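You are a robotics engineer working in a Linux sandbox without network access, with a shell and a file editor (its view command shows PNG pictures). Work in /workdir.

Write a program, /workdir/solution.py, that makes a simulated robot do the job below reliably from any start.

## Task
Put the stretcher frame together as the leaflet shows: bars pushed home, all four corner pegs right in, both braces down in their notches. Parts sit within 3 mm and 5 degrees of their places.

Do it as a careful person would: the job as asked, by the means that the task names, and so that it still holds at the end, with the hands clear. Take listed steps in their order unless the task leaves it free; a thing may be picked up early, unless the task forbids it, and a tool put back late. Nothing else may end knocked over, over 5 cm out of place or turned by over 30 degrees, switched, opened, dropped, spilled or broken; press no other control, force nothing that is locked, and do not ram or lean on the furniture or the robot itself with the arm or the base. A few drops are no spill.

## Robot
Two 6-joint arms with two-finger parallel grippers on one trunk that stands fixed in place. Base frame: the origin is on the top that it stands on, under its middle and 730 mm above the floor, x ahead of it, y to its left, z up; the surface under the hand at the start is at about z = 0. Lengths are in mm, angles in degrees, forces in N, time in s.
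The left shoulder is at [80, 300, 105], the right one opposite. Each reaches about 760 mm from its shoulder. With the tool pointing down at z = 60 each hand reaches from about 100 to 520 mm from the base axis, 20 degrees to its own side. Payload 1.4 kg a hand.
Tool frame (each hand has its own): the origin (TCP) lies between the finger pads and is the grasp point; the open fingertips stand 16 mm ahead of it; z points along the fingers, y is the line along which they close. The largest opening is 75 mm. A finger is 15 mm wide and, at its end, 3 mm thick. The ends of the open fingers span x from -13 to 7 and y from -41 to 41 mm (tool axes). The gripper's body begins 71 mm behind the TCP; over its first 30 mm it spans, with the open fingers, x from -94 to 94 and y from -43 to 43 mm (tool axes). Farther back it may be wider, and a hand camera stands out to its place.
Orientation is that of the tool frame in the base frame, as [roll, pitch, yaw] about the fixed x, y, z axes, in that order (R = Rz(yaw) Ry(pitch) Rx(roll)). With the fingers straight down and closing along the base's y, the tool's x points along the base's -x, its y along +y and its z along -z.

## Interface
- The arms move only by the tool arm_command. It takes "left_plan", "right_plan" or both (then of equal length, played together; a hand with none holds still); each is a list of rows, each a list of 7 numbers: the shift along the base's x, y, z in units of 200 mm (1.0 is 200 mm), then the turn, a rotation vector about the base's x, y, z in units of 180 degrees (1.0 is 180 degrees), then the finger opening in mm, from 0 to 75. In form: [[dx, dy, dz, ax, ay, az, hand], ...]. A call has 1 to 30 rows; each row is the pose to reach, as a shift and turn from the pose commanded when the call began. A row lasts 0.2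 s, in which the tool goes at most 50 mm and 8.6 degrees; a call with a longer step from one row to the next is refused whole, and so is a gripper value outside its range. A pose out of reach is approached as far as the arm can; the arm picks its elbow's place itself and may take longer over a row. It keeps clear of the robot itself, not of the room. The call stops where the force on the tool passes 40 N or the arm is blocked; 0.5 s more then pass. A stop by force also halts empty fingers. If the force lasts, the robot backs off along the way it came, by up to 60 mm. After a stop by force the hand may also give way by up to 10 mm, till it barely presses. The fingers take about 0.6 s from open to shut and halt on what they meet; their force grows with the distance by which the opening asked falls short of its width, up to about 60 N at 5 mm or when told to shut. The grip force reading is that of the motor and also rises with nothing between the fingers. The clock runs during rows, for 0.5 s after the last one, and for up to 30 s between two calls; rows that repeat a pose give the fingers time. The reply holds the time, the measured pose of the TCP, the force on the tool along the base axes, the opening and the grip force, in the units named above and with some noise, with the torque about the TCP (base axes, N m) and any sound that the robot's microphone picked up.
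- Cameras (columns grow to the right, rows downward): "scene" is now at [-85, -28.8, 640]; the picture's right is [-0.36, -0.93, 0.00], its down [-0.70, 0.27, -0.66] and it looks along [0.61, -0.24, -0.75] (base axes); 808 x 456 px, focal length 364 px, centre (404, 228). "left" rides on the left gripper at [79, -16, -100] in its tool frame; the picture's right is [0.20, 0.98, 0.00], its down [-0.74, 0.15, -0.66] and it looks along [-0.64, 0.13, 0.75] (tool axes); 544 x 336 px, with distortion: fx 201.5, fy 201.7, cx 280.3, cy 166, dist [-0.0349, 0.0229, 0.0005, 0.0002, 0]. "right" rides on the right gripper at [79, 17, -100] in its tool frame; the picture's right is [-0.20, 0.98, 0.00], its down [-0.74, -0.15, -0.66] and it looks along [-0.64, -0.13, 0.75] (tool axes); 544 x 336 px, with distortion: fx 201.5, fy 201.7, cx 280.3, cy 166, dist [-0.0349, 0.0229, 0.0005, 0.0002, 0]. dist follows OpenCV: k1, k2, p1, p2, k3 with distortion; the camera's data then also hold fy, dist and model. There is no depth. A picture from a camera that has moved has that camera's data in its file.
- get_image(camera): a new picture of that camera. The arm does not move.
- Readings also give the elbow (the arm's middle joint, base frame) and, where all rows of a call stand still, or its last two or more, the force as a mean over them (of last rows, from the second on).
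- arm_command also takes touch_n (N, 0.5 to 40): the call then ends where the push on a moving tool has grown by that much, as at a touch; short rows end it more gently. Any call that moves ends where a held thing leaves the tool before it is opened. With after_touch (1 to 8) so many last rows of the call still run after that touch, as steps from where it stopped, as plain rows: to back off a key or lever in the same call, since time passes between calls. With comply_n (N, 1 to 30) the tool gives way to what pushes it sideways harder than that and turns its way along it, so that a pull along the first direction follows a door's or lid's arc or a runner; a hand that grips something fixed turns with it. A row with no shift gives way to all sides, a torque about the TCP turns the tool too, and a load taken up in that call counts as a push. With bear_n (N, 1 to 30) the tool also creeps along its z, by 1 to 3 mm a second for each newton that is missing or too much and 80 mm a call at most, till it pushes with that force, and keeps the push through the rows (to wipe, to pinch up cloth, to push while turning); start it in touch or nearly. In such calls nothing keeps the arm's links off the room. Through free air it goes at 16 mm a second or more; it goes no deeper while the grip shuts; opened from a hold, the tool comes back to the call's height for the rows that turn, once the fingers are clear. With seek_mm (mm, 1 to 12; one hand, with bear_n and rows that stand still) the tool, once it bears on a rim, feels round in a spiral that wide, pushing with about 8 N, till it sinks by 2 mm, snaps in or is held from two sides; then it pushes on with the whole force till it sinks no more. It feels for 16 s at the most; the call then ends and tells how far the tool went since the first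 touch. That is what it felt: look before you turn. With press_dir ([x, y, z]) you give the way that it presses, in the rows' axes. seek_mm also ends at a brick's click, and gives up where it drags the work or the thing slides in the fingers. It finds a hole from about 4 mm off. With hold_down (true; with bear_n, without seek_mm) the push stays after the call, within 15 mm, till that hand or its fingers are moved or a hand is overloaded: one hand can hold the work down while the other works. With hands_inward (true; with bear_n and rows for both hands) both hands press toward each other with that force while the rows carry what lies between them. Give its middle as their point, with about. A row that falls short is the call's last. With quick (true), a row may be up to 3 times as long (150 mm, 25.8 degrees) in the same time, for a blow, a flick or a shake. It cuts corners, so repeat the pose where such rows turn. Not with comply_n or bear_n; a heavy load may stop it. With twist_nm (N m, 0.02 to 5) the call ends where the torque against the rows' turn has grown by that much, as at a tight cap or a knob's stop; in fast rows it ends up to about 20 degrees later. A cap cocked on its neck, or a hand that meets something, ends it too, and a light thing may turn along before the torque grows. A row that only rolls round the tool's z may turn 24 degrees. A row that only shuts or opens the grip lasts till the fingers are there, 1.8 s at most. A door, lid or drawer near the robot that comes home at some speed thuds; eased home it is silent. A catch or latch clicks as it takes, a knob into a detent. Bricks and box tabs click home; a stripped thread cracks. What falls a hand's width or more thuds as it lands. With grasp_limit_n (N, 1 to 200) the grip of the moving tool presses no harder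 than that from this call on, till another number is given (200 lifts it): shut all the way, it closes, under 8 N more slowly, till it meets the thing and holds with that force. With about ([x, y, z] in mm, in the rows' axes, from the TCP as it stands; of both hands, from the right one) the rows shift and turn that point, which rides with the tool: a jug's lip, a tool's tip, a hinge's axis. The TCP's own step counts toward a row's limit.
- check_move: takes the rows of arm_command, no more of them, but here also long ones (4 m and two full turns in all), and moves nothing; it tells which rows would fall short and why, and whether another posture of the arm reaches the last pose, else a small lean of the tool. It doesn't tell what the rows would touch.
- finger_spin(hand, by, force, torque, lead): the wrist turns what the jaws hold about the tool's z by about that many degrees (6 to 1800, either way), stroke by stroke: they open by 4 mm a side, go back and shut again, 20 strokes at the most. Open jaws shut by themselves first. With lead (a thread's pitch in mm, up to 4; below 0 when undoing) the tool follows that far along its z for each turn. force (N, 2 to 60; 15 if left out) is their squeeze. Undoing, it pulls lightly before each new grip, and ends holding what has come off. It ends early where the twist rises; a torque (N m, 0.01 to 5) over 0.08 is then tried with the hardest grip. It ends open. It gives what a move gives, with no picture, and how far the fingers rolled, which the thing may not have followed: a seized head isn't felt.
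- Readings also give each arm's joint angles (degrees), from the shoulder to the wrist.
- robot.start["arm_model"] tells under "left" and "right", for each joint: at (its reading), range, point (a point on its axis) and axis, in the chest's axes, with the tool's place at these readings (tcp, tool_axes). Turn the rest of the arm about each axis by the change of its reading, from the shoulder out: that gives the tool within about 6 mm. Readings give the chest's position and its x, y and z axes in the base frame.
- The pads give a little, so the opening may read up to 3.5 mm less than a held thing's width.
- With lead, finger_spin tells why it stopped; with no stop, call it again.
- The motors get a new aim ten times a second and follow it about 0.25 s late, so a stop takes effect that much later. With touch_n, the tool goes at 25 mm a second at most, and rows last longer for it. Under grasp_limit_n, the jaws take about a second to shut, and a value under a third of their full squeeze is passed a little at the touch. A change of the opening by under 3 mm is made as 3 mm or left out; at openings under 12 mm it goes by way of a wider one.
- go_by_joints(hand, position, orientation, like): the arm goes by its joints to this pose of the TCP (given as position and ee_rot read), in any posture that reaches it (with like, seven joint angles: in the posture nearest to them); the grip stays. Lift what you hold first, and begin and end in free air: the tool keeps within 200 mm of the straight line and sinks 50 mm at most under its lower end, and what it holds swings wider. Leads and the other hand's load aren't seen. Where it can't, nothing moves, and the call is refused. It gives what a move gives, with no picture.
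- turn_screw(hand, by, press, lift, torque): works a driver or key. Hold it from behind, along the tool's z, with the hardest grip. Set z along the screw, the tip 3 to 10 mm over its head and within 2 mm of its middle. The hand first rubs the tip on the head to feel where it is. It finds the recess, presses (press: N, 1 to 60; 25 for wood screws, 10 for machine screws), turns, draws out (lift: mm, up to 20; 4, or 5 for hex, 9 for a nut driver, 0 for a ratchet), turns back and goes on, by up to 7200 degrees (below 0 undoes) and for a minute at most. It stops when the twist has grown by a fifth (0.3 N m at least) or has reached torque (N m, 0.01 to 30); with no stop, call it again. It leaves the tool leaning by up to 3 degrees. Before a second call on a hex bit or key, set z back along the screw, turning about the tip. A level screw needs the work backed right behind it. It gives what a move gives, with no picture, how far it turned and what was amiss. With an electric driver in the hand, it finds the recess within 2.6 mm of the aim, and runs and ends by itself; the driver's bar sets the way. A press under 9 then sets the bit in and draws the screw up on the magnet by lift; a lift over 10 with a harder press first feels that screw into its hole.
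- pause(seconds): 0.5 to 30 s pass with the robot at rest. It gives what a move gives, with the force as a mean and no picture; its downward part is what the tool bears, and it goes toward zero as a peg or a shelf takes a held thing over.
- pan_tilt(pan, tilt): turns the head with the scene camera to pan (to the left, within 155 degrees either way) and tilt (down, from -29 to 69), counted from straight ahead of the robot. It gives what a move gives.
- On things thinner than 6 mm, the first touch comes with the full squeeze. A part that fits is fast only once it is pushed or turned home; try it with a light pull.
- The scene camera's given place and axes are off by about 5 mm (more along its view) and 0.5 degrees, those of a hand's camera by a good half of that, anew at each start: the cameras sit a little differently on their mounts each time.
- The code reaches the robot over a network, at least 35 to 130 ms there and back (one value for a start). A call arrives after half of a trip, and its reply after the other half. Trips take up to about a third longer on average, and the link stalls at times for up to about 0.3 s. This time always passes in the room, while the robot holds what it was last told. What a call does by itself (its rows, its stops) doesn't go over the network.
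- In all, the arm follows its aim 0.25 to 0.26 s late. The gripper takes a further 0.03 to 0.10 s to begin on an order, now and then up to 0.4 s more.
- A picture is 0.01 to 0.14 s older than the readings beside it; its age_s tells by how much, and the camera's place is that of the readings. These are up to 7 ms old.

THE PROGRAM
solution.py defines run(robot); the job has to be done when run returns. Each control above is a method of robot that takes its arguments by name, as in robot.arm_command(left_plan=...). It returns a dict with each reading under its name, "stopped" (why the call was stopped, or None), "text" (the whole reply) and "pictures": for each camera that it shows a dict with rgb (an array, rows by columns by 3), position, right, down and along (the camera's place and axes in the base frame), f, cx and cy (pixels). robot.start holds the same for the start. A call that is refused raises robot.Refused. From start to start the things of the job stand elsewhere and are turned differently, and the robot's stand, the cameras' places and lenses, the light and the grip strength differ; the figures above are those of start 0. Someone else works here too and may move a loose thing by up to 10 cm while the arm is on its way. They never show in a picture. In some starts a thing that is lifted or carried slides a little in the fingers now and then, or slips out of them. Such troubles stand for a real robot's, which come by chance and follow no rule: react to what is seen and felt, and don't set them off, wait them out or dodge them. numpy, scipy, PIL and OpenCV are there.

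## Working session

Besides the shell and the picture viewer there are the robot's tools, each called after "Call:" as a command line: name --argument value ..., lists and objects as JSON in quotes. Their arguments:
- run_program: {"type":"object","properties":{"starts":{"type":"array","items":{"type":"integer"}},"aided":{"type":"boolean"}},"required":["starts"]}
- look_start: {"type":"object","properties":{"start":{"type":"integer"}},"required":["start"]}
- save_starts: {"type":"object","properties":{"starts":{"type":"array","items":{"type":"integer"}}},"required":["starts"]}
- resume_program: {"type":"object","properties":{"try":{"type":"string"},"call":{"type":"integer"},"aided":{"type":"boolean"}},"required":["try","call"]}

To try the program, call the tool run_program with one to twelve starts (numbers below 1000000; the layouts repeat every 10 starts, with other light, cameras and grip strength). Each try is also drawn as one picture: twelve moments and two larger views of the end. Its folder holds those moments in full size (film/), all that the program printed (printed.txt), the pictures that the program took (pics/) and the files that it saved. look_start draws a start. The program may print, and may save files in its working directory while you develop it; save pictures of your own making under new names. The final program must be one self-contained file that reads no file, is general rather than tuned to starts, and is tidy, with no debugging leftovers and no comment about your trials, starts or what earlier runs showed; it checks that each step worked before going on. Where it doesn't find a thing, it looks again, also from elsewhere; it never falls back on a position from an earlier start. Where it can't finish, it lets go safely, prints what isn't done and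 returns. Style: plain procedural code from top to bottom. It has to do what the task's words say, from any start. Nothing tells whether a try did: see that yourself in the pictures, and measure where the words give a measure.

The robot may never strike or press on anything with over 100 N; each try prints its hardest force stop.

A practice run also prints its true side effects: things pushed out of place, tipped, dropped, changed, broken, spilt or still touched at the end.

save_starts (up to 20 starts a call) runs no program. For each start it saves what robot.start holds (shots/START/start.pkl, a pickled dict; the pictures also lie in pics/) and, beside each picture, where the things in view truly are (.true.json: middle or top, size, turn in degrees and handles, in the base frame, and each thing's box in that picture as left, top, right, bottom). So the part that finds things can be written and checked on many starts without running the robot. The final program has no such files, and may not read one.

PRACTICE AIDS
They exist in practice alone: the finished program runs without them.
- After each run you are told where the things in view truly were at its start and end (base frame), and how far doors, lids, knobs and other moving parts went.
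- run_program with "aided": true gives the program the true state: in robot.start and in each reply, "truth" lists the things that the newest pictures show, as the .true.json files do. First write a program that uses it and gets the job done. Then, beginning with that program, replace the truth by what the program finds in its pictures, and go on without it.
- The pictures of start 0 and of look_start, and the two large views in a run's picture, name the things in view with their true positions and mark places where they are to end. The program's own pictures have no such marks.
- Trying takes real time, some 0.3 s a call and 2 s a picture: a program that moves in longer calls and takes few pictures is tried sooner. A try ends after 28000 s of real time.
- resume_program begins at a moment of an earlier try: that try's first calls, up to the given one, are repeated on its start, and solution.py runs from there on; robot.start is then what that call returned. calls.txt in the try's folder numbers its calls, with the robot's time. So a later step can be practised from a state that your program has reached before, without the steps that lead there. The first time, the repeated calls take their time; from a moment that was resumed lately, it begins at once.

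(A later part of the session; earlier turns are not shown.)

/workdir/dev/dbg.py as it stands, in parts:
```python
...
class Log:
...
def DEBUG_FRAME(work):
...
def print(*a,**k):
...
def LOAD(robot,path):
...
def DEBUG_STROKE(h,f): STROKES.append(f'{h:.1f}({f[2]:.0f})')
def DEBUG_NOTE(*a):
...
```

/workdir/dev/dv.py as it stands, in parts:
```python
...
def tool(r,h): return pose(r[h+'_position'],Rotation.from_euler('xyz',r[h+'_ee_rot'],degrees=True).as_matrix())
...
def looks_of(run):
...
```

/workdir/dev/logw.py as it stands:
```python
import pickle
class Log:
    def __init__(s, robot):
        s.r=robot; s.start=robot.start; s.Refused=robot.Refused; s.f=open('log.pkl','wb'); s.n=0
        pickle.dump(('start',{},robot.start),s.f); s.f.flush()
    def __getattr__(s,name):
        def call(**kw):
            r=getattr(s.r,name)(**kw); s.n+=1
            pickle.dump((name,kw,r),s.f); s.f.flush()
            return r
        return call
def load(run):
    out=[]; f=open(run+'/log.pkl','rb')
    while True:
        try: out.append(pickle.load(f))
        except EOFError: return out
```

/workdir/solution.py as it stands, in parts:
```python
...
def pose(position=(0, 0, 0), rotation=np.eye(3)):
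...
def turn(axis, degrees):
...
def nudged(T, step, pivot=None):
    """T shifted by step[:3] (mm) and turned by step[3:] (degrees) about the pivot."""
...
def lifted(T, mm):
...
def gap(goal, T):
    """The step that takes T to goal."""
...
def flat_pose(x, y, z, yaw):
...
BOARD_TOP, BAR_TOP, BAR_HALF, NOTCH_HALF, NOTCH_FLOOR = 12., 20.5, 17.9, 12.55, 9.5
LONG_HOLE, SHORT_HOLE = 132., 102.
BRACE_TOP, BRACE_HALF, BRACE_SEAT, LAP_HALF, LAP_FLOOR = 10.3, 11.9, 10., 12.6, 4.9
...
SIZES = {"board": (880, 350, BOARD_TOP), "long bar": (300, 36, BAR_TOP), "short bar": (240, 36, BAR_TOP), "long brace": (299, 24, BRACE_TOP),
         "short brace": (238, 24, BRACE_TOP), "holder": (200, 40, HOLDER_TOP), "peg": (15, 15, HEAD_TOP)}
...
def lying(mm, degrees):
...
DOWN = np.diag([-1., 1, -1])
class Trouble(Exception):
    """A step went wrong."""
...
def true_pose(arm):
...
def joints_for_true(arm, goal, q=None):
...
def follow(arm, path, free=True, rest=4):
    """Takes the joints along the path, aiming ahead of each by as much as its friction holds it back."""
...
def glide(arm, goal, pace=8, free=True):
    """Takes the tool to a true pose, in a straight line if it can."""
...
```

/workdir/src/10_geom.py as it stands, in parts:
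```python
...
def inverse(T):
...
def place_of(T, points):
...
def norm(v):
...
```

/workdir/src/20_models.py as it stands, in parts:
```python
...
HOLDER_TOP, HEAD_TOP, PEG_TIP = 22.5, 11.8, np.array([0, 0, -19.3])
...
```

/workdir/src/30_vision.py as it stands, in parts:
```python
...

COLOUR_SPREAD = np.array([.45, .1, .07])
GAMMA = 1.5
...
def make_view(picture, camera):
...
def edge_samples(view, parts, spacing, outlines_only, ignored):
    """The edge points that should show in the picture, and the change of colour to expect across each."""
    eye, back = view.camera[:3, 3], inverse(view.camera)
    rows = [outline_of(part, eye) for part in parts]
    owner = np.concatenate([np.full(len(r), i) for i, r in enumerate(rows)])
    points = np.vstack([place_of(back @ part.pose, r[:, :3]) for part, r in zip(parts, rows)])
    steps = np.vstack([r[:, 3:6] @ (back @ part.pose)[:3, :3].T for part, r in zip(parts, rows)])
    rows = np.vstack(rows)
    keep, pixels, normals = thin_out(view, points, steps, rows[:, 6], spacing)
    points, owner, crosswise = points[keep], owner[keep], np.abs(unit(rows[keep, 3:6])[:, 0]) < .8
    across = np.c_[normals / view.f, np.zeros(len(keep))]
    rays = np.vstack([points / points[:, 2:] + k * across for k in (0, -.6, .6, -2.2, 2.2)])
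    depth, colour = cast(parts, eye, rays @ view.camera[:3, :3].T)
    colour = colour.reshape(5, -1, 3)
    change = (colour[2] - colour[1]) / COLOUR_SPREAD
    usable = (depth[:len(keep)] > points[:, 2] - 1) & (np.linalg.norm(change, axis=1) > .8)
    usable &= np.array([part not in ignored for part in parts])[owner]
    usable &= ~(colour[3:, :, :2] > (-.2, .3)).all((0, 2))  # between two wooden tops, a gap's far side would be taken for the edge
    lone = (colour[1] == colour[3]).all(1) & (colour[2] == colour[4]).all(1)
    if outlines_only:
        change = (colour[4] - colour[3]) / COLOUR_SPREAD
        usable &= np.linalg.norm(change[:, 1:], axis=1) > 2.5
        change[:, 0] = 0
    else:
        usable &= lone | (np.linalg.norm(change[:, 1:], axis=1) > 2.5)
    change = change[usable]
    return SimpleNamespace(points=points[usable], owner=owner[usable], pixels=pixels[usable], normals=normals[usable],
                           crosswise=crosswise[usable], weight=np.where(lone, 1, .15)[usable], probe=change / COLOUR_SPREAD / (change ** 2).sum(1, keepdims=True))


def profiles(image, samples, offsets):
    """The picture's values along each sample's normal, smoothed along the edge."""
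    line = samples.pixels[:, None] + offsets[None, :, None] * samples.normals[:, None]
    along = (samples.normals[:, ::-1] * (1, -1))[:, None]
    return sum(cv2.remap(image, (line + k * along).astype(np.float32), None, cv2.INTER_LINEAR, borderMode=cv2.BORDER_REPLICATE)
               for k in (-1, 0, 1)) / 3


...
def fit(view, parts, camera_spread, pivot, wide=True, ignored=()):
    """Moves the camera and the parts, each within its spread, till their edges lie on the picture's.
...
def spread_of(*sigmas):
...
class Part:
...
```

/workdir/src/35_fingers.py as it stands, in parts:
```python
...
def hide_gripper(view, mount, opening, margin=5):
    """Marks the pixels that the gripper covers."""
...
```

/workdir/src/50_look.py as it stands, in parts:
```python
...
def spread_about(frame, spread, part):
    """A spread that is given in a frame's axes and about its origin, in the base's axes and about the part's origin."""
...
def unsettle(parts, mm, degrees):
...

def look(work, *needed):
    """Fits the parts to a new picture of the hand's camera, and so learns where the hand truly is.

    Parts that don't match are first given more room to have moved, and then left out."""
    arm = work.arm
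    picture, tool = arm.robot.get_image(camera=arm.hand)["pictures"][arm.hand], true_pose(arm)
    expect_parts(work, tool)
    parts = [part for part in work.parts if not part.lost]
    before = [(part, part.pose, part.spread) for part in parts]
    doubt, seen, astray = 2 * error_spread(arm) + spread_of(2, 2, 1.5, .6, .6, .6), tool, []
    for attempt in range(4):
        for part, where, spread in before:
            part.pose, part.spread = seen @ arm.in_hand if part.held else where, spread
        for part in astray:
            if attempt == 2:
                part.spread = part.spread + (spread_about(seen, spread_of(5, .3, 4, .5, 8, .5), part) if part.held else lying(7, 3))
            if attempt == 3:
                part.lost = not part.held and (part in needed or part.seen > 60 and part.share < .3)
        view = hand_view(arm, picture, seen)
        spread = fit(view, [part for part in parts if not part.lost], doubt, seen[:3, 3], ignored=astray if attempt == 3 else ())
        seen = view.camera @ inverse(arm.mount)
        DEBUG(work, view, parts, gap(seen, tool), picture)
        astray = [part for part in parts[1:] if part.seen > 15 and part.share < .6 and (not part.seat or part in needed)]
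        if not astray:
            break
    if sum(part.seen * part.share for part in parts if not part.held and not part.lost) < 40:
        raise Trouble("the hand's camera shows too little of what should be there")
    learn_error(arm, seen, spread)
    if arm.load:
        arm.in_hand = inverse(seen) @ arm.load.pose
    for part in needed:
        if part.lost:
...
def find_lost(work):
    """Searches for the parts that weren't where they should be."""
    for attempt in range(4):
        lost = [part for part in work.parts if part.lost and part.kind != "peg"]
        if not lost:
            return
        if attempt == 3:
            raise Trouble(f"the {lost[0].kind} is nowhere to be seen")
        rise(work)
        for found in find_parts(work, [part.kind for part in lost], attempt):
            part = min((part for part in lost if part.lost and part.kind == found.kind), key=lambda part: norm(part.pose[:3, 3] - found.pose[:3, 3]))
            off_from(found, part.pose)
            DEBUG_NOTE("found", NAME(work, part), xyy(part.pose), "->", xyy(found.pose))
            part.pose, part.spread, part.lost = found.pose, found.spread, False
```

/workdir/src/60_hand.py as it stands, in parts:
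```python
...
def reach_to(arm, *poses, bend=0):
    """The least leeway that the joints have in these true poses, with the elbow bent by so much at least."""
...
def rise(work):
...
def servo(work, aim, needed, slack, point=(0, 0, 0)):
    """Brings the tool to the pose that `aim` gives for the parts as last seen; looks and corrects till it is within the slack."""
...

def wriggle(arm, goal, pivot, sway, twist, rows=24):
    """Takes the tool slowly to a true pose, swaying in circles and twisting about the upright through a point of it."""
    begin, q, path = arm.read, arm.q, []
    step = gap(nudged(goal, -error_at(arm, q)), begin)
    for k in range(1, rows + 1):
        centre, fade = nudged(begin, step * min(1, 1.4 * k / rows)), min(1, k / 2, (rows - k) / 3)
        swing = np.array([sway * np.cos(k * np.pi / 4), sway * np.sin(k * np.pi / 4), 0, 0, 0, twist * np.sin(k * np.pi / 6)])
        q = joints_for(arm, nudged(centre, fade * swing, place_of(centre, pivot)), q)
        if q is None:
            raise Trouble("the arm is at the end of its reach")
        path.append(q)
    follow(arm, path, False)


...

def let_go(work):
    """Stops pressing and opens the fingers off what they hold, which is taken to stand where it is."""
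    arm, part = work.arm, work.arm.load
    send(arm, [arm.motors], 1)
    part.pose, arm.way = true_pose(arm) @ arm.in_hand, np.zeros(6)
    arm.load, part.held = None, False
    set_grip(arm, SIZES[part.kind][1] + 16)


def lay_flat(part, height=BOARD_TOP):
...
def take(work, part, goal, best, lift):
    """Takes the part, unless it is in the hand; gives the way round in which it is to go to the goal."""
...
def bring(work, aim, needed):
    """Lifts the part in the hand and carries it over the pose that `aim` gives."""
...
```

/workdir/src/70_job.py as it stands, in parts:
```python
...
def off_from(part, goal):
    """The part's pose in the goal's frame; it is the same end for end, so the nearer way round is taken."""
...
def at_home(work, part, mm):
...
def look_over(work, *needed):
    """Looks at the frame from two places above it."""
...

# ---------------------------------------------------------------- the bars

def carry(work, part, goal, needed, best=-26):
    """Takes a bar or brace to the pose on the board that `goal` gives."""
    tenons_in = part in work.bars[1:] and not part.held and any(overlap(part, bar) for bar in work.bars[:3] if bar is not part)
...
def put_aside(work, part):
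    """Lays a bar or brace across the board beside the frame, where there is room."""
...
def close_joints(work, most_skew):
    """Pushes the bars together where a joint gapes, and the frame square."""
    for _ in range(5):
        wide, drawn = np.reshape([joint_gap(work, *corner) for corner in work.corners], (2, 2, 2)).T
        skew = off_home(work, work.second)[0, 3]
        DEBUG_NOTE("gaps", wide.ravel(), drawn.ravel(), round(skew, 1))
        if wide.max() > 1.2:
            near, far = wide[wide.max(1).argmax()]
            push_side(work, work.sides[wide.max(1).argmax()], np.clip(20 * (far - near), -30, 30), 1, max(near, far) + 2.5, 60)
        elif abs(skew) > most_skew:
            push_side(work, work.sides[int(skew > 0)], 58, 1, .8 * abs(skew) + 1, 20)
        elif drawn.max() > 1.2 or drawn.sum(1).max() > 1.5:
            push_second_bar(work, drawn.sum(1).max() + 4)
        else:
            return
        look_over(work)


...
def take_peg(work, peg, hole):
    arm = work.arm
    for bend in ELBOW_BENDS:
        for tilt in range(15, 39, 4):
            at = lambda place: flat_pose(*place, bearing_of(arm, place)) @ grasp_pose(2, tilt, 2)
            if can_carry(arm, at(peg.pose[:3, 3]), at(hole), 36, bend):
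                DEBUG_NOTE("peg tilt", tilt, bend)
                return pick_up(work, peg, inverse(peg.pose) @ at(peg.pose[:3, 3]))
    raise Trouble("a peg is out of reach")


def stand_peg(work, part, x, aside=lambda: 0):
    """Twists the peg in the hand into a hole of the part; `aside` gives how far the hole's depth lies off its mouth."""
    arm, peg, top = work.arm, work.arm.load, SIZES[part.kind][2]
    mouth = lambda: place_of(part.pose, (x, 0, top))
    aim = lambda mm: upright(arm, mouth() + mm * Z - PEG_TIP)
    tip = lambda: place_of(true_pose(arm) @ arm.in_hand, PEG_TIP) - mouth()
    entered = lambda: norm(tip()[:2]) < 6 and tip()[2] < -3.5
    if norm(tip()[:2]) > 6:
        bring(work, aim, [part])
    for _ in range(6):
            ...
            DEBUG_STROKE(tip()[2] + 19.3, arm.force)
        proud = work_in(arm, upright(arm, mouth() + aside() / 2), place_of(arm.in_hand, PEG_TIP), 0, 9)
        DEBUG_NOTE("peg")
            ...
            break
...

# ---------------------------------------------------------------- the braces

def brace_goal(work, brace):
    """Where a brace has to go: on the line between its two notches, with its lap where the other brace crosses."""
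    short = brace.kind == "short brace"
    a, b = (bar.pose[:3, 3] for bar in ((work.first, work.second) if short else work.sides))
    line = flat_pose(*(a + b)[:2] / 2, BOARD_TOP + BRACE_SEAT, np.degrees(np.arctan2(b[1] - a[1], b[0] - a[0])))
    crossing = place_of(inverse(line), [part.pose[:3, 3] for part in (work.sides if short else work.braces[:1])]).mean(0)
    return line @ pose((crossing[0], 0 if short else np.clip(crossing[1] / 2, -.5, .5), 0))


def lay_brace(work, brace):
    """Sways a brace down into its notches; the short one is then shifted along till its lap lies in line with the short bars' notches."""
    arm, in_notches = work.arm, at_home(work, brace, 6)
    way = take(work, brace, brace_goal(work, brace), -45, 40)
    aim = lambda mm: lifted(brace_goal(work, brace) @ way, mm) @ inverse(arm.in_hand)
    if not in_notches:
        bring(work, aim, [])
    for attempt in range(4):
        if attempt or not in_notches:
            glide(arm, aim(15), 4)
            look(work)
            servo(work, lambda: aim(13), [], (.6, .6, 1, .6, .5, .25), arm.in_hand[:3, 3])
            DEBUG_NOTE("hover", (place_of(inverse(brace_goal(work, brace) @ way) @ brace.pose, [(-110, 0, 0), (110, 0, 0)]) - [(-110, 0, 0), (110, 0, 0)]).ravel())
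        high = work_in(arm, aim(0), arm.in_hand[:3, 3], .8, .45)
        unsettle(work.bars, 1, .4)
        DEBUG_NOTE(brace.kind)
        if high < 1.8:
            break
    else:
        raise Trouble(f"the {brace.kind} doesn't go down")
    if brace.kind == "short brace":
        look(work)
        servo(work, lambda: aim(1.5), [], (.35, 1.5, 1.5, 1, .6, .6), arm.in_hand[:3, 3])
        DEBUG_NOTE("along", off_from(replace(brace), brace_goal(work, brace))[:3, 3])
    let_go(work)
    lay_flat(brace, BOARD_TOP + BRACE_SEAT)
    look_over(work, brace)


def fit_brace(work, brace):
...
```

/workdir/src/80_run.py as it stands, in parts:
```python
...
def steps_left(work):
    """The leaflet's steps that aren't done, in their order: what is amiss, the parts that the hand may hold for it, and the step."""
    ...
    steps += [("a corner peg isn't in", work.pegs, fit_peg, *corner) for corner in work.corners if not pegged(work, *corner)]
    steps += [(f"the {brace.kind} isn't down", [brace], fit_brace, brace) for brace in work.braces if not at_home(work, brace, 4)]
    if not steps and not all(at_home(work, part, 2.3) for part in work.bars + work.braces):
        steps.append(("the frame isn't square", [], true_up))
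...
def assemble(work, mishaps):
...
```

```bash
cd /workdir; cp -r src bak/src_0500; python3 - <<'E'
import re
p='/workdir/src/30_vision.py'; s=open(p).read()
old=s[s.index("    change = (colour[2] - colour[1]) / COLOUR_SPREAD\n"):s.index("def profiles(")]
new='''    change = colour[4] - colour[3] if outlines_only else colour[2] - colour[1]
    tinted = np.linalg.norm((change / COLOUR_SPREAD)[:, 1:], axis=1) > 2.5
    lone = (colour[1] == colour[3]).all(1) & (colour[2] == colour[4]).all(1)
    usable = (depth[:len(keep)] > points[:, 2] - 1) & (np.linalg.norm((colour[2] - colour[1]) / COLOUR_SPREAD, axis=1) > .8)
    usable &= np.array([part not in ignored for part in parts])[owner] & (tinted | lone & (not outlines_only))
    usable &= ~(colour[3:, :, :2] > (-.2, .3)).all((0, 2))  # between two wooden tops, a gap's far side would be taken for the edge
    dark = np.array([part.kind == "peg" for part in parts])[owner[usable], None]
    probe = change[usable] / np.where(dark, DARK_SPREAD, COLOUR_SPREAD * (1e3 if outlines_only else 1, 1, 1)) ** 2
    return SimpleNamespace(points=points[usable], owner=owner[usable], pixels=pixels[usable], normals=normals[usable], crosswise=crosswise[usable],
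                           weight=np.where(lone, 1, .15)[usable], probe=probe / (probe * change[usable]).sum(1, keepdims=True))


'''
s=s.replace(old,new).replace("COLOUR_SPREAD = np.array([.45, .1, .07])","COLOUR_SPREAD, DARK_SPREAD = np.array([.45, .1, .07]), np.array([.3, .35, .15])  # a dark thing's tint changes with the light on it")
open(p,'w').write(s)
E
cat > dev/t24.py <<'E'
exec(open('/workdir/dev/dv.py').read())
def restore(r):
    return {d['name']:Part(**{k:v for k,v in d.items() if k!='name'}) for d in r[3]}
import os
if os.environ.get('DS'): DARK_SPREAD=np.array(eval(os.environ['DS']))
S=[]
for run in sys.argv[1:]:
    D=looks_of(run); last={}; ih={}
    for n,r in D.items():
        P=restore(r); tool=r[2]@inverse(r[4])
        for k,p in P.items():
            if p.kind!='peg': continue
            if not p.held:
                last[k]=inverse(tool)@p.pose; ih.pop(k,None); continue
            first=k not in ih
            if first: ih[k]=last[k]; out=[]; print(); print(run[-2:],n,k,last[k][:3,3],end=' ')
            p.pose=tool@ih[k]; p.spread=spread_about(tool,spread_of(.3,.5,.3,.5,1,.1),p)
            view=make_view(r[1],r[2]); hide_gripper(view,r[4],r[5])
            fit(view,list(P.values()),spread_of(1,1,1,.3,.3,.3),tool[:3,3])
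            ih[k]=inverse(view.camera@inverse(r[4]))@p.pose
            t=place_of(ih[k],PEG_TIP)-place_of(last[k],PEG_TIP)
            print('%.1f'%p.share,t.round(1),end=' '); S.append(p.share)
print(np.mean(S),np.percentile(S,[5,10,25]))
E
(python3 dev/t24.py runs/019_start32 runs/019_start31 > tmp/a.txt &  DS="[.45,.1,.07]" python3 dev/t24.py runs/019_start32 runs/019_start31 > tmp/b.txt; wait); cut -c1-220 tmp/a.txt tmp/b.txt
```

```text
32 352 p3 [ 3.04  0.45 18.4 ] 1.0 [-0.3 -0.4 -0.1] 1.0 [-0.3 -0.7 -0.2] 1.0 [ 0.  -0.7 -0.4] 1.0 [ 0.1 -0.8 -0.5] 0.9 [ 0.1 -0.9 -0.6] 0.9 [-0.  -0.8 -0.6] 1.0 [ 0.1 -0.9 -0.6] 0.9 [ 0.1 -0.9 -0.6] 
32 418 p2 [ 4.25 -0.68 18.2 ] 0.9 [-0.4  0.2 -0. ] 1.0 [-0.7  0.5 -0.1] 0.9 [-0.8  0.4 -0.2] 0.6 [-0.9  0.3 -0.2] 0.5 [-1.6  0.5 -0. ] 0.7 [-1.4  0.4 -0. ] 0.5 [-1.3  0.3 -0. ] 0.5 [-1.3  0.4 -0. ] 0.6 [-1.1  0.3 -0.1] 0
31 271 p3 [ 4.3   0.39 19.02] 1.0 [-0.5 -0.6 -0.1] 1.0 [-0.5 -0.6 -0.2] 1.0 [-0.3 -0.6 -0.3] 1.0 [-0.2 -0.6 -0.4] 1.0 [ 0.  -0.6 -0.5] 1.0 [-0.1 -0.6 -0.5] 
31 316 p2 [ 3.29 -0.41 18.39] 1.0 [0.3 0.2 0. ] 1.0 [0.3 0.2 0.1] 1.0 [ 0.4  0.1 -0. ] 0.8 [0.3 0.2 0. ] 0.9 [0.2 0.2 0. ] 
31 359 p1 [ 4.42 -0.45 18.5 ] 0.9 [-0.1  0.  -0. ] 1.0 [-0.3  0.3 -0.1] 1.0 [-0.   0.3 -0.1] 1.0 [ 0.   0.3 -0.2] 0.9 [-0.7  0.1 -0.1] 0.8 [-1.   0.1  0.1] 0.8 [-0.8  0.2  0. ] 0.9 [-0.6  0.2 -0. ] 
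31 412 p0 [ 4.62 -0.64 19.01] 1.0 [-0.2  0.2  0.1] 1.0 [0.2 0.4 0. ] 1.0 [ 0.3  0.4 -0. ] 1.0 [0.1 0.3 0. ] 0.9 [-0.2  0.4  0.1] 0.8931018884070355 [0.56 0.65 0.85]

32 352 p3 [ 3.04  0.45 18.4 ] 1.0 [-0.2 -0.5 -0.1] 0.9 [-0.2 -0.7 -0.1] 0.8 [-0.  -0.8 -0.3] 0.8 [ 0.  -0.8 -0.4] 0.9 [ 0.2 -0.8 -0.4] 0.9 [ 0.1 -0.8 -0.5] 0.7 [ 0.2 -0.8 -0.5] 0.8 [ 0.2 -0.9 -0.6] 
32 418 p2 [ 4.25 -0.68 18.2 ] 0.8 [-0.4  0.2 -0. ] 0.9 [-0.7  0.4  0.1] 0.9 [-1.1  0.4  0.1] 0.5 [-1.3  0.2  0. ] 0.5 [-2.1  0.6  0.2] 0.5 [-1.7  0.3  0.2] 0.6 [-1.7  0.3  0.2] 0.5 [-1.6  0.3  0.2] 0.5 [-1.4  0.3  0.1] 0
31 271 p3 [ 4.3   0.39 19.02] 1.0 [-0.5 -0.7 -0.1] 1.0 [-0.5 -0.7  0. ] 0.9 [-0.3 -0.6  0.1] 0.8 [-0.3 -0.7  0.1] 0.9 [-0.2 -0.7  0.1] 0.9 [-0.3 -0.7  0. ] 
31 316 p2 [ 3.29 -0.41 18.39] 1.0 [0.4 0.2 0. ] 1.0 [0.3 0.2 0.2] 0.9 [0.3 0.1 0.3] 0.8 [0.7 0.2 0.2] 0.8 [0.3 0.2 0.4] 
31 359 p1 [ 4.42 -0.45 18.5 ] 0.9 [ 0. -0.  0.] 1.0 [-0.2  0.3  0.1] 1.0 [-0.2  0.2  0. ] 0.9 [-0.1  0.3 -0. ] 0.6 [-0.2  0.2  0. ] 0.7 [ 0.1  0.2 -0. ] 0.6 [ 0.6  0.3 -0.1] 0.7 [ 0.2  0.2 -0.1] 
31 412 p0 [ 4.62 -0.64 19.01] 0.6 [0.2 0.2 0. ] 1.0 [0.2 0.4 0. ] 1.0 [ 0.3  0.3 -0. ] 1.0 [0.1 0.3 0. ] 0.9 [-0.   0.4  0.1] 0.8175674621097655 [0.53 0.57 0.68]
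```

```bash
cd /workdir; for r in runs/018* runs/019* runs/015*; do echo $r $(ls -l --time-style=+%H:%M:%S $r/ov | awk 'NR==2{print $6} END{print $6}') $(stat -c %y $r/film.png | cut -c12-19) $(tail -1 $r/calls.txt | cut -c1-60); done; nproc; df -h . | tail -1; du -sh runs
```

```text
runs/018_start0 00:00:00 165 569.8 s arm_command
runs/019_start30 03:04:54 04:34:48 00:00:00 1906 3535.3 s get_image
runs/019_start31 03:04:54 04:53:49 00:00:00 2201 4215.5 s get_image
runs/019_start32 03:05:13 03:30:14 00:00:00 872 1354.0 s get_image
runs/019_start33 03:05:09 03:29:31 00:00:00 728 1267.8 s get_image
runs/019_start35 03:04:55 03:23:57 00:00:00 695 1080.6 s get_image
runs/019_start37 03:04:55 03:31:48 00:00:00 719 1273.0 s get_image
runs/015_start21 01:53:45 02:15:23 00:00:00 752 1110.8 s get_image
runs/015_start22 01:53:46 02:09:14 00:00:00 526 791.0 s get_image
runs/015_start23 01:53:27 02:10:10 00:00:00 572 844.5 s get_image
runs/015_start25 01:53:27 02:13:50 00:00:00 668 980.2 s get_image
runs/015_start26 01:53:27 02:09:11 00:00:00 493 768.1 s get_image
runs/015_start28 01:53:25 02:13:38 00:00:00 687 1031.0 s get_image
2
/dev/vda        252G  3.7G   78G   5% /
2.2G	runsls: cannot access 'runs/018_start0/ov': No such file or directory
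```

```bash
cd /workdir; python3 - <<'E'
p='/workdir/src/70_job.py'; s=open(p).read()
i=s.index("# ---------------------------------------------------------------- the braces")
s=s[:i]+'''# ---------------------------------------------------------------- the braces
# A brace goes in rolled, so that its low edge finds both notches and then pushes the frame into line with it.
# Its strokes are lists of: mm along, mm toward the low side, height of the low edge, roll, and the rows that the step lasts.

HOVER = (0, -2, 13, 9, 0)
ENTER = [HOVER, (0, -2, 5, 9, 8), (0, 2.5, 3.5, 9, 9), (0, 2, 1, 6, 5)]
SEEK_LAP = [ENTER[-1], (0, 0, 2.5, 6, 5), (3, 0, 2.2, 6, 7), (-3, 0, 1.8, 6, 14), (0, 0, 1, 6, 7), (0, 2, 1, 6, 4)]
SEAT = [ENTER[-1], (0, 3, -1, 0, 8), (0, 2, -1.5, 0, 3)]


def brace_goal(work, brace):
    """Where a brace has to go: on the line between its two notches, with its lap where the other brace crosses."""
    short = brace.kind == "short brace"
    a, b = (bar.pose[:3, 3] for bar in ((work.first, work.second) if short else work.sides))
    line = flat_pose(*(a + b)[:2] / 2, BOARD_TOP + BRACE_SEAT, np.degrees(np.arctan2(b[1] - a[1], b[0] - a[0])))
    crossing = place_of(inverse(line), [part.pose[:3, 3] for part in (work.sides if short else work.braces[:1])]).mean(0)
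    return line @ pose((crossing[0], 0, 0))


def brace_miss(work, brace):
    """How far each end of a brace is off its place: along, across and up."""
    ends = np.outer((-1, 1), (SIZES[brace.kind][0] / 2 - 18, 0, 0))
    return place_of(off_from(replace(brace), brace_goal(work, brace)), ends) - ends


def brace_down(work, brace):
    return not brace.held and not brace.lost and (np.abs(brace_miss(work, brace)) < (6, 2.2, 2.5)).all()


def rolled(goal, side, along, across, height, roll, *_):
    """A brace's pose that is so far off its goal, and rolled about its lower edge on this side."""
    edge = pose((0, side * BRACE_HALF, 0))
    return goal @ pose((along, side * across, height)) @ edge @ pose(rotation=turn(X, -side * roll)) @ inverse(edge)


def stroke(arm, goal, side, steps):
    """Takes the brace in the hand through these steps; gives how high its low edge then stands."""
    rows = np.vstack([np.linspace(a, b, b[-1] + 1)[1:] for a, b in zip(steps, steps[1:])])
    ease(arm, [rolled(goal, side, *row) @ inverse(arm.in_hand) for row in rows])
    DEBUG_STROKE(place_of(inverse(goal) @ true_pose(arm) @ arm.in_hand, (0, side * BRACE_HALF, 0))[2], arm.force)
    return place_of(inverse(goal) @ true_pose(arm) @ arm.in_hand, (0, side * BRACE_HALF, 0))[2]


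def sink_brace(work, brace, way, side):
    """One try at bringing the brace in the hand down into its notches."""
    arm = work.arm
    hover = lambda mm: lifted(rolled(brace_goal(work, brace) @ way, side, *HOVER), mm) @ inverse(arm.in_hand)
    glide(arm, hover(3), 4)
    look(work)
    servo(work, lambda: hover(0), [], (.9, .9, 1.2, 1, .6, .35), arm.in_hand[:3, 3])
    goal = brace_goal(work, brace) @ way
    DEBUG_NOTE("hover", side, (place_of(inverse(rolled(goal, side, *HOVER)) @ brace.pose, [(-110, 0, 0), (110, 0, 0)]) - [(-110, 0, 0), (110, 0, 0)]).ravel())
    high = stroke(arm, goal, side, ENTER)
    if 3 < high < 7.5:
        high = stroke(arm, goal, side, SEEK_LAP)
    if high < 5:
        stroke(arm, goal, side, SEAT)
    unsettle(work.bars + work.braces, 2.5, .7)
    look(work)
    DEBUG_NOTE(brace.kind, brace_miss(work, brace).ravel())
    return brace_miss(work, brace)[:, 2].mean() < 2


def leave_brace(work, brace):
    """Lets go of a brace in its notches, and looks how high it lies; the short one is first shifted till its lap is in line."""
    arm = work.arm
    if brace.kind == "short brace":
        off_from(laid := replace(brace), goal := brace_goal(work, brace))
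        way = inverse(laid.pose) @ brace.pose
        servo(work, lambda: lifted(brace_goal(work, brace) @ way, 3) @ inverse(arm.in_hand), [], (.35, 1.5, 1.5, 1.5, .6, .6), arm.in_hand[:3, 3])
        DEBUG_NOTE("along", brace_miss(work, brace).ravel())
    let_go(work)
    lay_flat(brace, BOARD_TOP + BRACE_SEAT)
    brace.spread = spread_about(brace.pose, spread_of(1.5, .8, 3, 1, 1.2, .4), brace)
    look_over(work, brace)
    DEBUG_NOTE("front", brace_miss(work, brace).ravel(), 'lap', brace_miss(work, work.braces[0])[0, 0].round(2))
    look_along(work, brace)
    DEBUG_NOTE("side", brace_miss(work, brace).ravel(), 'lap', brace_miss(work, work.braces[0])[0, 0].round(2))
    if brace_down(work, brace):
        lay_flat(brace, BOARD_TOP + BRACE_SEAT)


def line_up_lap(work):
    """Shifts the short brace along till its lap lies in line with the short bars' notches."""
    brace = work.braces[0]
    look_along(work, brace)
    for _ in range(3):
        DEBUG_NOTE("lap", brace_miss(work, brace).ravel())
        if abs(brace_miss(work, brace)[0, 0]) < .75:
            return
        take(work, brace, brace_goal(work, brace), -45, 10)
        leave_brace(work, brace)


def fit_brace(work, brace):
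    arm = work.arm
    if not brace.held:
        look_over(work)
        close_joints(work, 1.8)
        if brace.kind == "long brace":
            line_up_lap(work)
    way = take(work, brace, brace_goal(work, brace), -30 if brace.kind == "long brace" else -45, 40)
    hover = lambda side: rolled(brace_goal(work, brace) @ way, side, *HOVER) @ inverse(arm.in_hand)
    lap = (inverse(brace_goal(work, brace) @ way) @ work.braces[0].pose)[1, 3]
    sides = sorted((-1, 1), key=lambda side: (reach_to(arm, hover(side), bend=40) < 2, -side * lap))
    bring(work, lambda mm: hover(sides[0]), [])
    for side in sides + sides:
        if reach_to(arm, hover(side)) > 1 and sink_brace(work, brace, way, side):
            return leave_brace(work, brace)
    put_aside(work, brace)
    raise Trouble(f"the {brace.kind} doesn't go down")


def true_up(work):
    look_over(work)
    close_joints(work, 1.2)
'''
s=s.replace('''

# ---------------------------------------------------------------- the bars
''','''

def look_along(work, *needed):
    """Looks along the line of the short bars' notches, between the open fingers."""
    arm = work.arm
    rise(work)
    arm.grip = 75.
    posts = [work.first.pose @ flat_pose(0, SHORT_HOLE, 95, yaw) @ pose((-80, -arm.mount[1, 3], 0), DOWN) for yaw in (0, 180)]
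    glide(arm, max(posts, key=lambda post: reach_to(arm, post)), 25)
    look(work, *needed)
    DEBUG_FRAME(work)


# ---------------------------------------------------------------- the bars
''')
s=s.replace("58, 1, .8 * abs(skew) + 1, 20)","58, 1, .8 * abs(skew) + 3, 20)")
s=s.replace("for tilt in range(15, 39, 4):","for tilt in range(15, 47, 3):")
s=s.replace('''    rise(work)
    look(work, part, peg)
''','''    rise(work)
    look(work, part, peg)
    proud = place_of(inverse(part.pose), peg.pose[:3, 3])[2] - top if peg.pose[2, 3] != 0 else proud
    peg.seat = (part, pose((x, 0, top + proud * (proud > 1.8))))
''').replace(" if peg.pose[2, 3] != 0 else proud","")
open(p,'w').write(s)

p='/workdir/src/60_hand.py'; s=open(p).read()
old=s[s.index("def wriggle("):s.index("def let_go(")]
new='''def ease(arm, poses):
    """Takes the tool through these true poses, one a row, in touch with the work."""
    path = [arm.q]
    for T in poses:
        path.append(joints_for_true(arm, T, path[-1]))
        if path[-1] is None:
            raise Trouble("the arm is at the end of its reach")
    follow(arm, path[1:], False)


def wriggle(arm, goal, pivot, twist, rows=24):
    """Takes the tool slowly to a true pose, twisting about the upright through a point of it."""
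    begin, poses = true_pose(arm), []
    for k in range(1, rows + 1):
        centre, fade = nudged(begin, gap(goal, begin) * min(1, 1.4 * k / rows)), min(1, k / 2, (rows - k) / 3)
        poses.append(nudged(centre, np.r_[0, 0, 0, fade * twist * np.sin(k * np.pi / 6) * Z], place_of(centre, pivot)))
    ease(arm, poses)


def work_in(arm, goal, pivot, twist):
    """Twists what the hand holds down into its seat, in strokes so short that it never presses hard; gives how high it stays."""
    above, stalls = lambda: true_pose(arm)[2, 3] - goal[2, 3], 0
    while stalls < 2 and (before := above()) > .3:
        wriggle(arm, lifted(goal, max(before - 5, -1.5)), pivot, twist)
        stalls = 0 if before - above() > .8 else stalls + 1
        DEBUG_STROKE(above(), arm.force)
    return above()


'''
s=s.replace(old,new)
open(p,'w').write(s)
p='/workdir/src/70_job.py'; s=open(p).read()
s=s.replace("place_of(arm.in_hand, PEG_TIP), 0, 9)","place_of(arm.in_hand, PEG_TIP), 9)")
open(p,'w').write(s)

p='/workdir/src/50_look.py'; s=open(p).read()
s=s.replace('''                part.spread = part.spread + (spread_about(seen, spread_of(5, .3, 4, .5, 8, .5), part) if part.held else lying(7, 3))
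''','''                part.spread = part.spread + room_to_move(part, seen)
''').replace('''        astray = [part for part in parts[1:] if part.seen > 15 and part.share < .6 and (not part.seat or part in needed)]
''','''        enough = lambda part: .8 if part in astray and attempt == 2 and part.kind == "peg" else .6
        astray = [part for part in parts[1:] if part.seen > 15 and part.share < enough(part) and (not part.seat or part in needed)]
''').replace('''def look(work, *needed):''','''def room_to_move(part, tool):
    """How a part may have moved unnoticed: in the fingers, up or down in its hole, or over the board."""
    if part.held:
        return spread_about(tool, spread_of(2.5, .3, 2.5, .5, 8, .5) if part.kind == "peg" else spread_of(5, .3, 4, .5, 5, .5), part)
    return spread_of(0, 0, 6, 2, 2, 0) if part.seat else lying(7, 3)


def look(work, *needed):''')
open(p,'w').write(s)

p='/workdir/src/80_run.py'; s=open(p).read()
s=s.replace("for brace in work.braces if not at_home(work, brace, 4)]","for brace in work.braces if not brace_down(work, brace)]")
s=s.replace("if not steps and not all(at_home(work, part, 2.3) for part in work.bars + work.braces):","if not steps and not (at_home(work, work.second, 1.8) and all(at_home(work, part, 2.5) for part in work.sides + work.braces)):")
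open(p,'w').write(s)
E
cat > dev/e5.py <<'E'

CK=open('/workdir/dev/ck.txt').read().strip() if 0 else '__CK__'
LOUD=True
def run(robot):
    robot=Log(robot); work=LOAD(robot,CK)
    assemble(work, mishaps=1)
    print('left',[s[0] for s in steps_left(work)]); robot.get_image(camera='scene')
E
cat > mkr <<'E'
#!/bin/bash
# mkr driver run call
cd /workdir; cat src/[0-9]*.py dev/dbg.py dev/$1.py | sed "s#__CK__#/workdir/runs/$2/ck_$3.pkl#" > solution.py; python3 -m py_compile solution.py; rm -rf __pycache__
E
chmod +x mkr; sed -i "s#^CK=.*#CK='__CK__'#" dev/e5.py; ./mkr e5 019_start31 430; tail -8 solution.py; cat dev/e3.py | head -20; sed -n 428,432p runs/019_start31/calls.txt
```

```text
    SAVE(work,str(Log.n))

CK='/workdir/runs/019_start31/ck_430.pkl'
LOUD=True
def run(robot):
    robot=Log(robot); work=LOAD(robot,CK)
    assemble(work, mishaps=1)
    print('left',[s[0] for s in steps_left(work)]); robot.get_image(camera='scene')

def run(robot):
    robot=Log(robot); work=start_work(robot); arm=work.arm
    steps=[('A',lambda:lay_first_bar(work))]+[(f'S{i}',lambda b=b:fit_short_bar(work,b)) for i,b in enumerate(work.sides)]
    steps+=[('B',lambda:fit_second_bar(work)),('closed',lambda:close_joints(work))]
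    steps+=[(f'p{i}',lambda peg=peg,c=c:fit_peg(work,peg,*c)) for i,(peg,c) in enumerate(zip(sorted(work.pegs,key=lambda p:p.pose[0,3]),[(b,x) for b in (work.first,work.second) for x in (-LONG_HOLE,LONG_HOLE)]))]
    steps+=[('pegs',lambda:look_over(work))]+[(f'b{i}',lambda b=b:fit_brace(work,b)) for i,b in enumerate(work.braces)]
    for name,step in steps:
        for k in range(3):
            try:
                find_lost(work); step(); SAVE(work,name); break
            except Trouble as t:
                print('TROUBLE',name,t); SAVE(work,f'T{Log.n}')
                if arm.load or 'peg' in str(t) or k==2: scene_view(robot,work.arms); return
                rise(work); take_up_aim(arm)
428 716.1 s arm_command
429 718.3 s arm_command
430 718.4 s get_image
431 721.6 s arm_command
432 721.7 s get_image
```

Call:
resume_program --try "019_start31" --call 430

```text
start 31: the program ran to its end; ended at 1219 s after 276 calls; force stops 0; side effects: none; picture: runs/020_start31/film.png
truly, at the start (base frame, mm): long stretcher bar middle [251.0, -314.0, 23.0], turned 89.0 degrees; long stretcher bar middle [369.0, -691.0, 23.0], turned 180.0 degrees; short stretcher bar middle [382.0, -542.0, 23.0], turned 87.0 degrees; short stretcher bar middle [371.0, -91.0, 23.0], turned 91.0 degrees; short cross brace middle [371.0, -616.0, 18.0], turned 179.0 degrees; long cross brace middle [382.0, -16.0, 18.0], turned 179.0 degrees; corner peg middle [469.0, 67.0, 32.0], turned 89.0 degrees; corner peg middle [419.0, 68.0, 32.0], turned 89.0 degrees; corner peg middle [369.0, 69.0, 32.0], turned 89.0 degrees; corner peg middle [319.0, 70.0, 32.0], turned 89.0 degrees; work board middle [376.0, -316.0, 6.0], turned 89.0 degrees; peg holder middle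 [394.0, 68.0, 24.0], turned 89.0 degrees
truly, at the end (base frame, mm): long stretcher bar middle [249.0, -312.0, 23.0], turned 88.0 degrees; long stretcher bar middle [454.0, -318.0, 23.0], turned 88.0 degrees; short stretcher bar middle [347.0, -447.0, 23.0], turned 88.0 degrees; short stretcher bar middle [356.0, -183.0, 23.0], turned 88.0 degrees; short cross brace middle [351.0, -315.0, 28.0], turned 178.0 degrees; long cross brace middle [352.0, -315.0, 28.0], turned 88.0 degrees; corner peg middle [449.0, -450.0, 30.0], turned 13.0 degrees; corner peg middle [458.0, -186.0, 30.0], turned 58.0 degrees; corner peg middle [245.0, -444.0, 30.0], turned 13.0 degrees; corner peg middle [254.0, -180.0, 30.0], turned 73.0 degrees; work board middle [376.0, -316.0, 6.0], turned 89.0 degrees; peg holder middle [396.0, 71.0, 24.0], turned 90.0 degrees
02, 0.1] B [1.18, -0.08, -0.18] sb [-0.16, -0.74, -0.29]
[501] front [-0.4 -0.2 -0.1 -0.4 -0.1  0.6] lap -0.44
[503] frame A [ 255.6 -318.3  -91.3] S0 [0.76, -0.14, -0.12] S1 [0.5, -0.91, 0.05] B [1.18, 0.67, -0.23] sb [0.51, -0.62, -0.31]
[503] side [-0.2 -0.1  0.2 -0.2  0.  -0.2] lap -0.22
[507] frame A [ 255.9 -318.3  -91.3] S0 [0.32, -0.01, -0.11] S1 [0.23, -1.08, 0.09] B [1.0, 0.29, -0.18] sb [0.35, -0.75, -0.38]
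[507] gaps [ 0.2  0.8  1.3 -0. ] [ 0.6  0.3  0.4 -0.3] 1.0
[527] frame A [ 255.8 -318.   -91.3] S0 [0.5, -0.22, -0.22] S1 [0.42, -0.64, -0.21] B [1.09, 0.55, -0.18] sb [0.62, -1.02, -0.34]
[527] gaps [0.2 0.4 0.3 0. ] [ 0.7  0.4  0.6 -0.3] 1.1
[529] frame A [ 255.6 -318.2  -91.3] S0 [0.61, -0.13, -0.14] S1 [0.68, -0.36, -0.2] B [0.95, 1.03, -0.18] sb [0.69, -0.83, -0.28]
[529] lap [-0.  -0.3 -0.  -0.  -0.4 -0.1]
[549] hover -1 [-0.4  0.3  0.6 -0.4  0.4 -0.6]
[551] long brace [-2.  -1.5 10.4 -2.   0.4  8.7] 9.2(6)
[556] hover 1 [-0.1  1.   0.  -0.1  0.7  1. ]
[560] long brace [0.7 2.2 8.4 0.7 0.3 8.4] 6.4(1) 7.2(4)
[564] hover -1 [-0.3  0.3  0.7 -0.3  0.4  1. ]
[566] long brace [-0.4 -0.5 11.2 -0.4 -0.8 10.7] 9.7(7)
[580] hover 1 [ 0.5  0.9 -1.5  0.5  0.8  0.3]
[584] long brace [0.6 2.  7.8 0.6 1.6 6.6] 5.5(2) 5.7(4)
[624] Trouble: the long brace doesn't go down
[637] frame A [ 254.8 -316.3  -91.7] S0 [0.72, 0.55, 0.2] S1 [-0.17, -0.75, -0.22] B [-0.09, 0.67, -0.12] sb [0.91, -0.16, -0.08]
[637] gaps [0.1 0.7 0.4 1.3] [ 0.8  0.2 -0.1  0.6] -0.1
[652] frame A [ 255.1 -316.   -91.7] S0 [0.4, 0.26, 0.09] S1 [-0.47, -0.1, 0.14] B [0.21, -0.06, -0.1] sb [0.79, -0.41, -0.06]
[652] gaps [ 0.   0.5  0.4 -0.3] [ 0.5 -0.3 -0.4  0.2] 0.2
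[654] frame A [ 254.7 -316.4  -91.7] S0 [0.85, 0.59, 0.16] S1 [-0.16, 0.35, 0.12] B [-0.05, 0.75, -0.24] sb [0.91, -0.18, -0.07]
[654] lap [ 0.6 -0.1  0.   0.6 -0.3 -0.2]
[681] hover -1 [-0.1 -0.1  0.1 -0.1 -0.1 -1. ]
[686] long brace [-0.3 -0.3  5.1 -0.3  0.8  6.3] 4.7(2) 3.8(-0) 5.7(6)
[691] hover 1 [ 0.7 -0.4 -0.   0.7 -0.7 -0.7]
[696] long brace [ 1.3 -0.3  0.2  1.3  0.2 -0.3] 4.8(1) 3.3(2) -0.4(-0)
[703] frame A [ 254.6 -316.6  -91.7] S0 [1.0, 0.87, -0.25] S1 [-0.31, -0.37, -0.24] B [-0.29, 0.61, -0.22] sb [0.07, 0.57, -0.02] lb [0.12, 0.6, -0.2]
[703] front [ 0.7  0.1  0.7  0.7  0.5 -0.2] lap -0.27
[705] frame A [ 254.5 -316.4  -91.7] S0 [1.02, 0.52, -0.05] S1 [-0.18, -0.34, -0.16] B [-0.28, 1.01, -0.23] sb [0.46, 0.25, -0.03] lb [-0.26, 0.81, -0.3]
[705] side [-0.   0.5  0.1 -0.   0.3  0.1] lap 0.05
[705] left []
```

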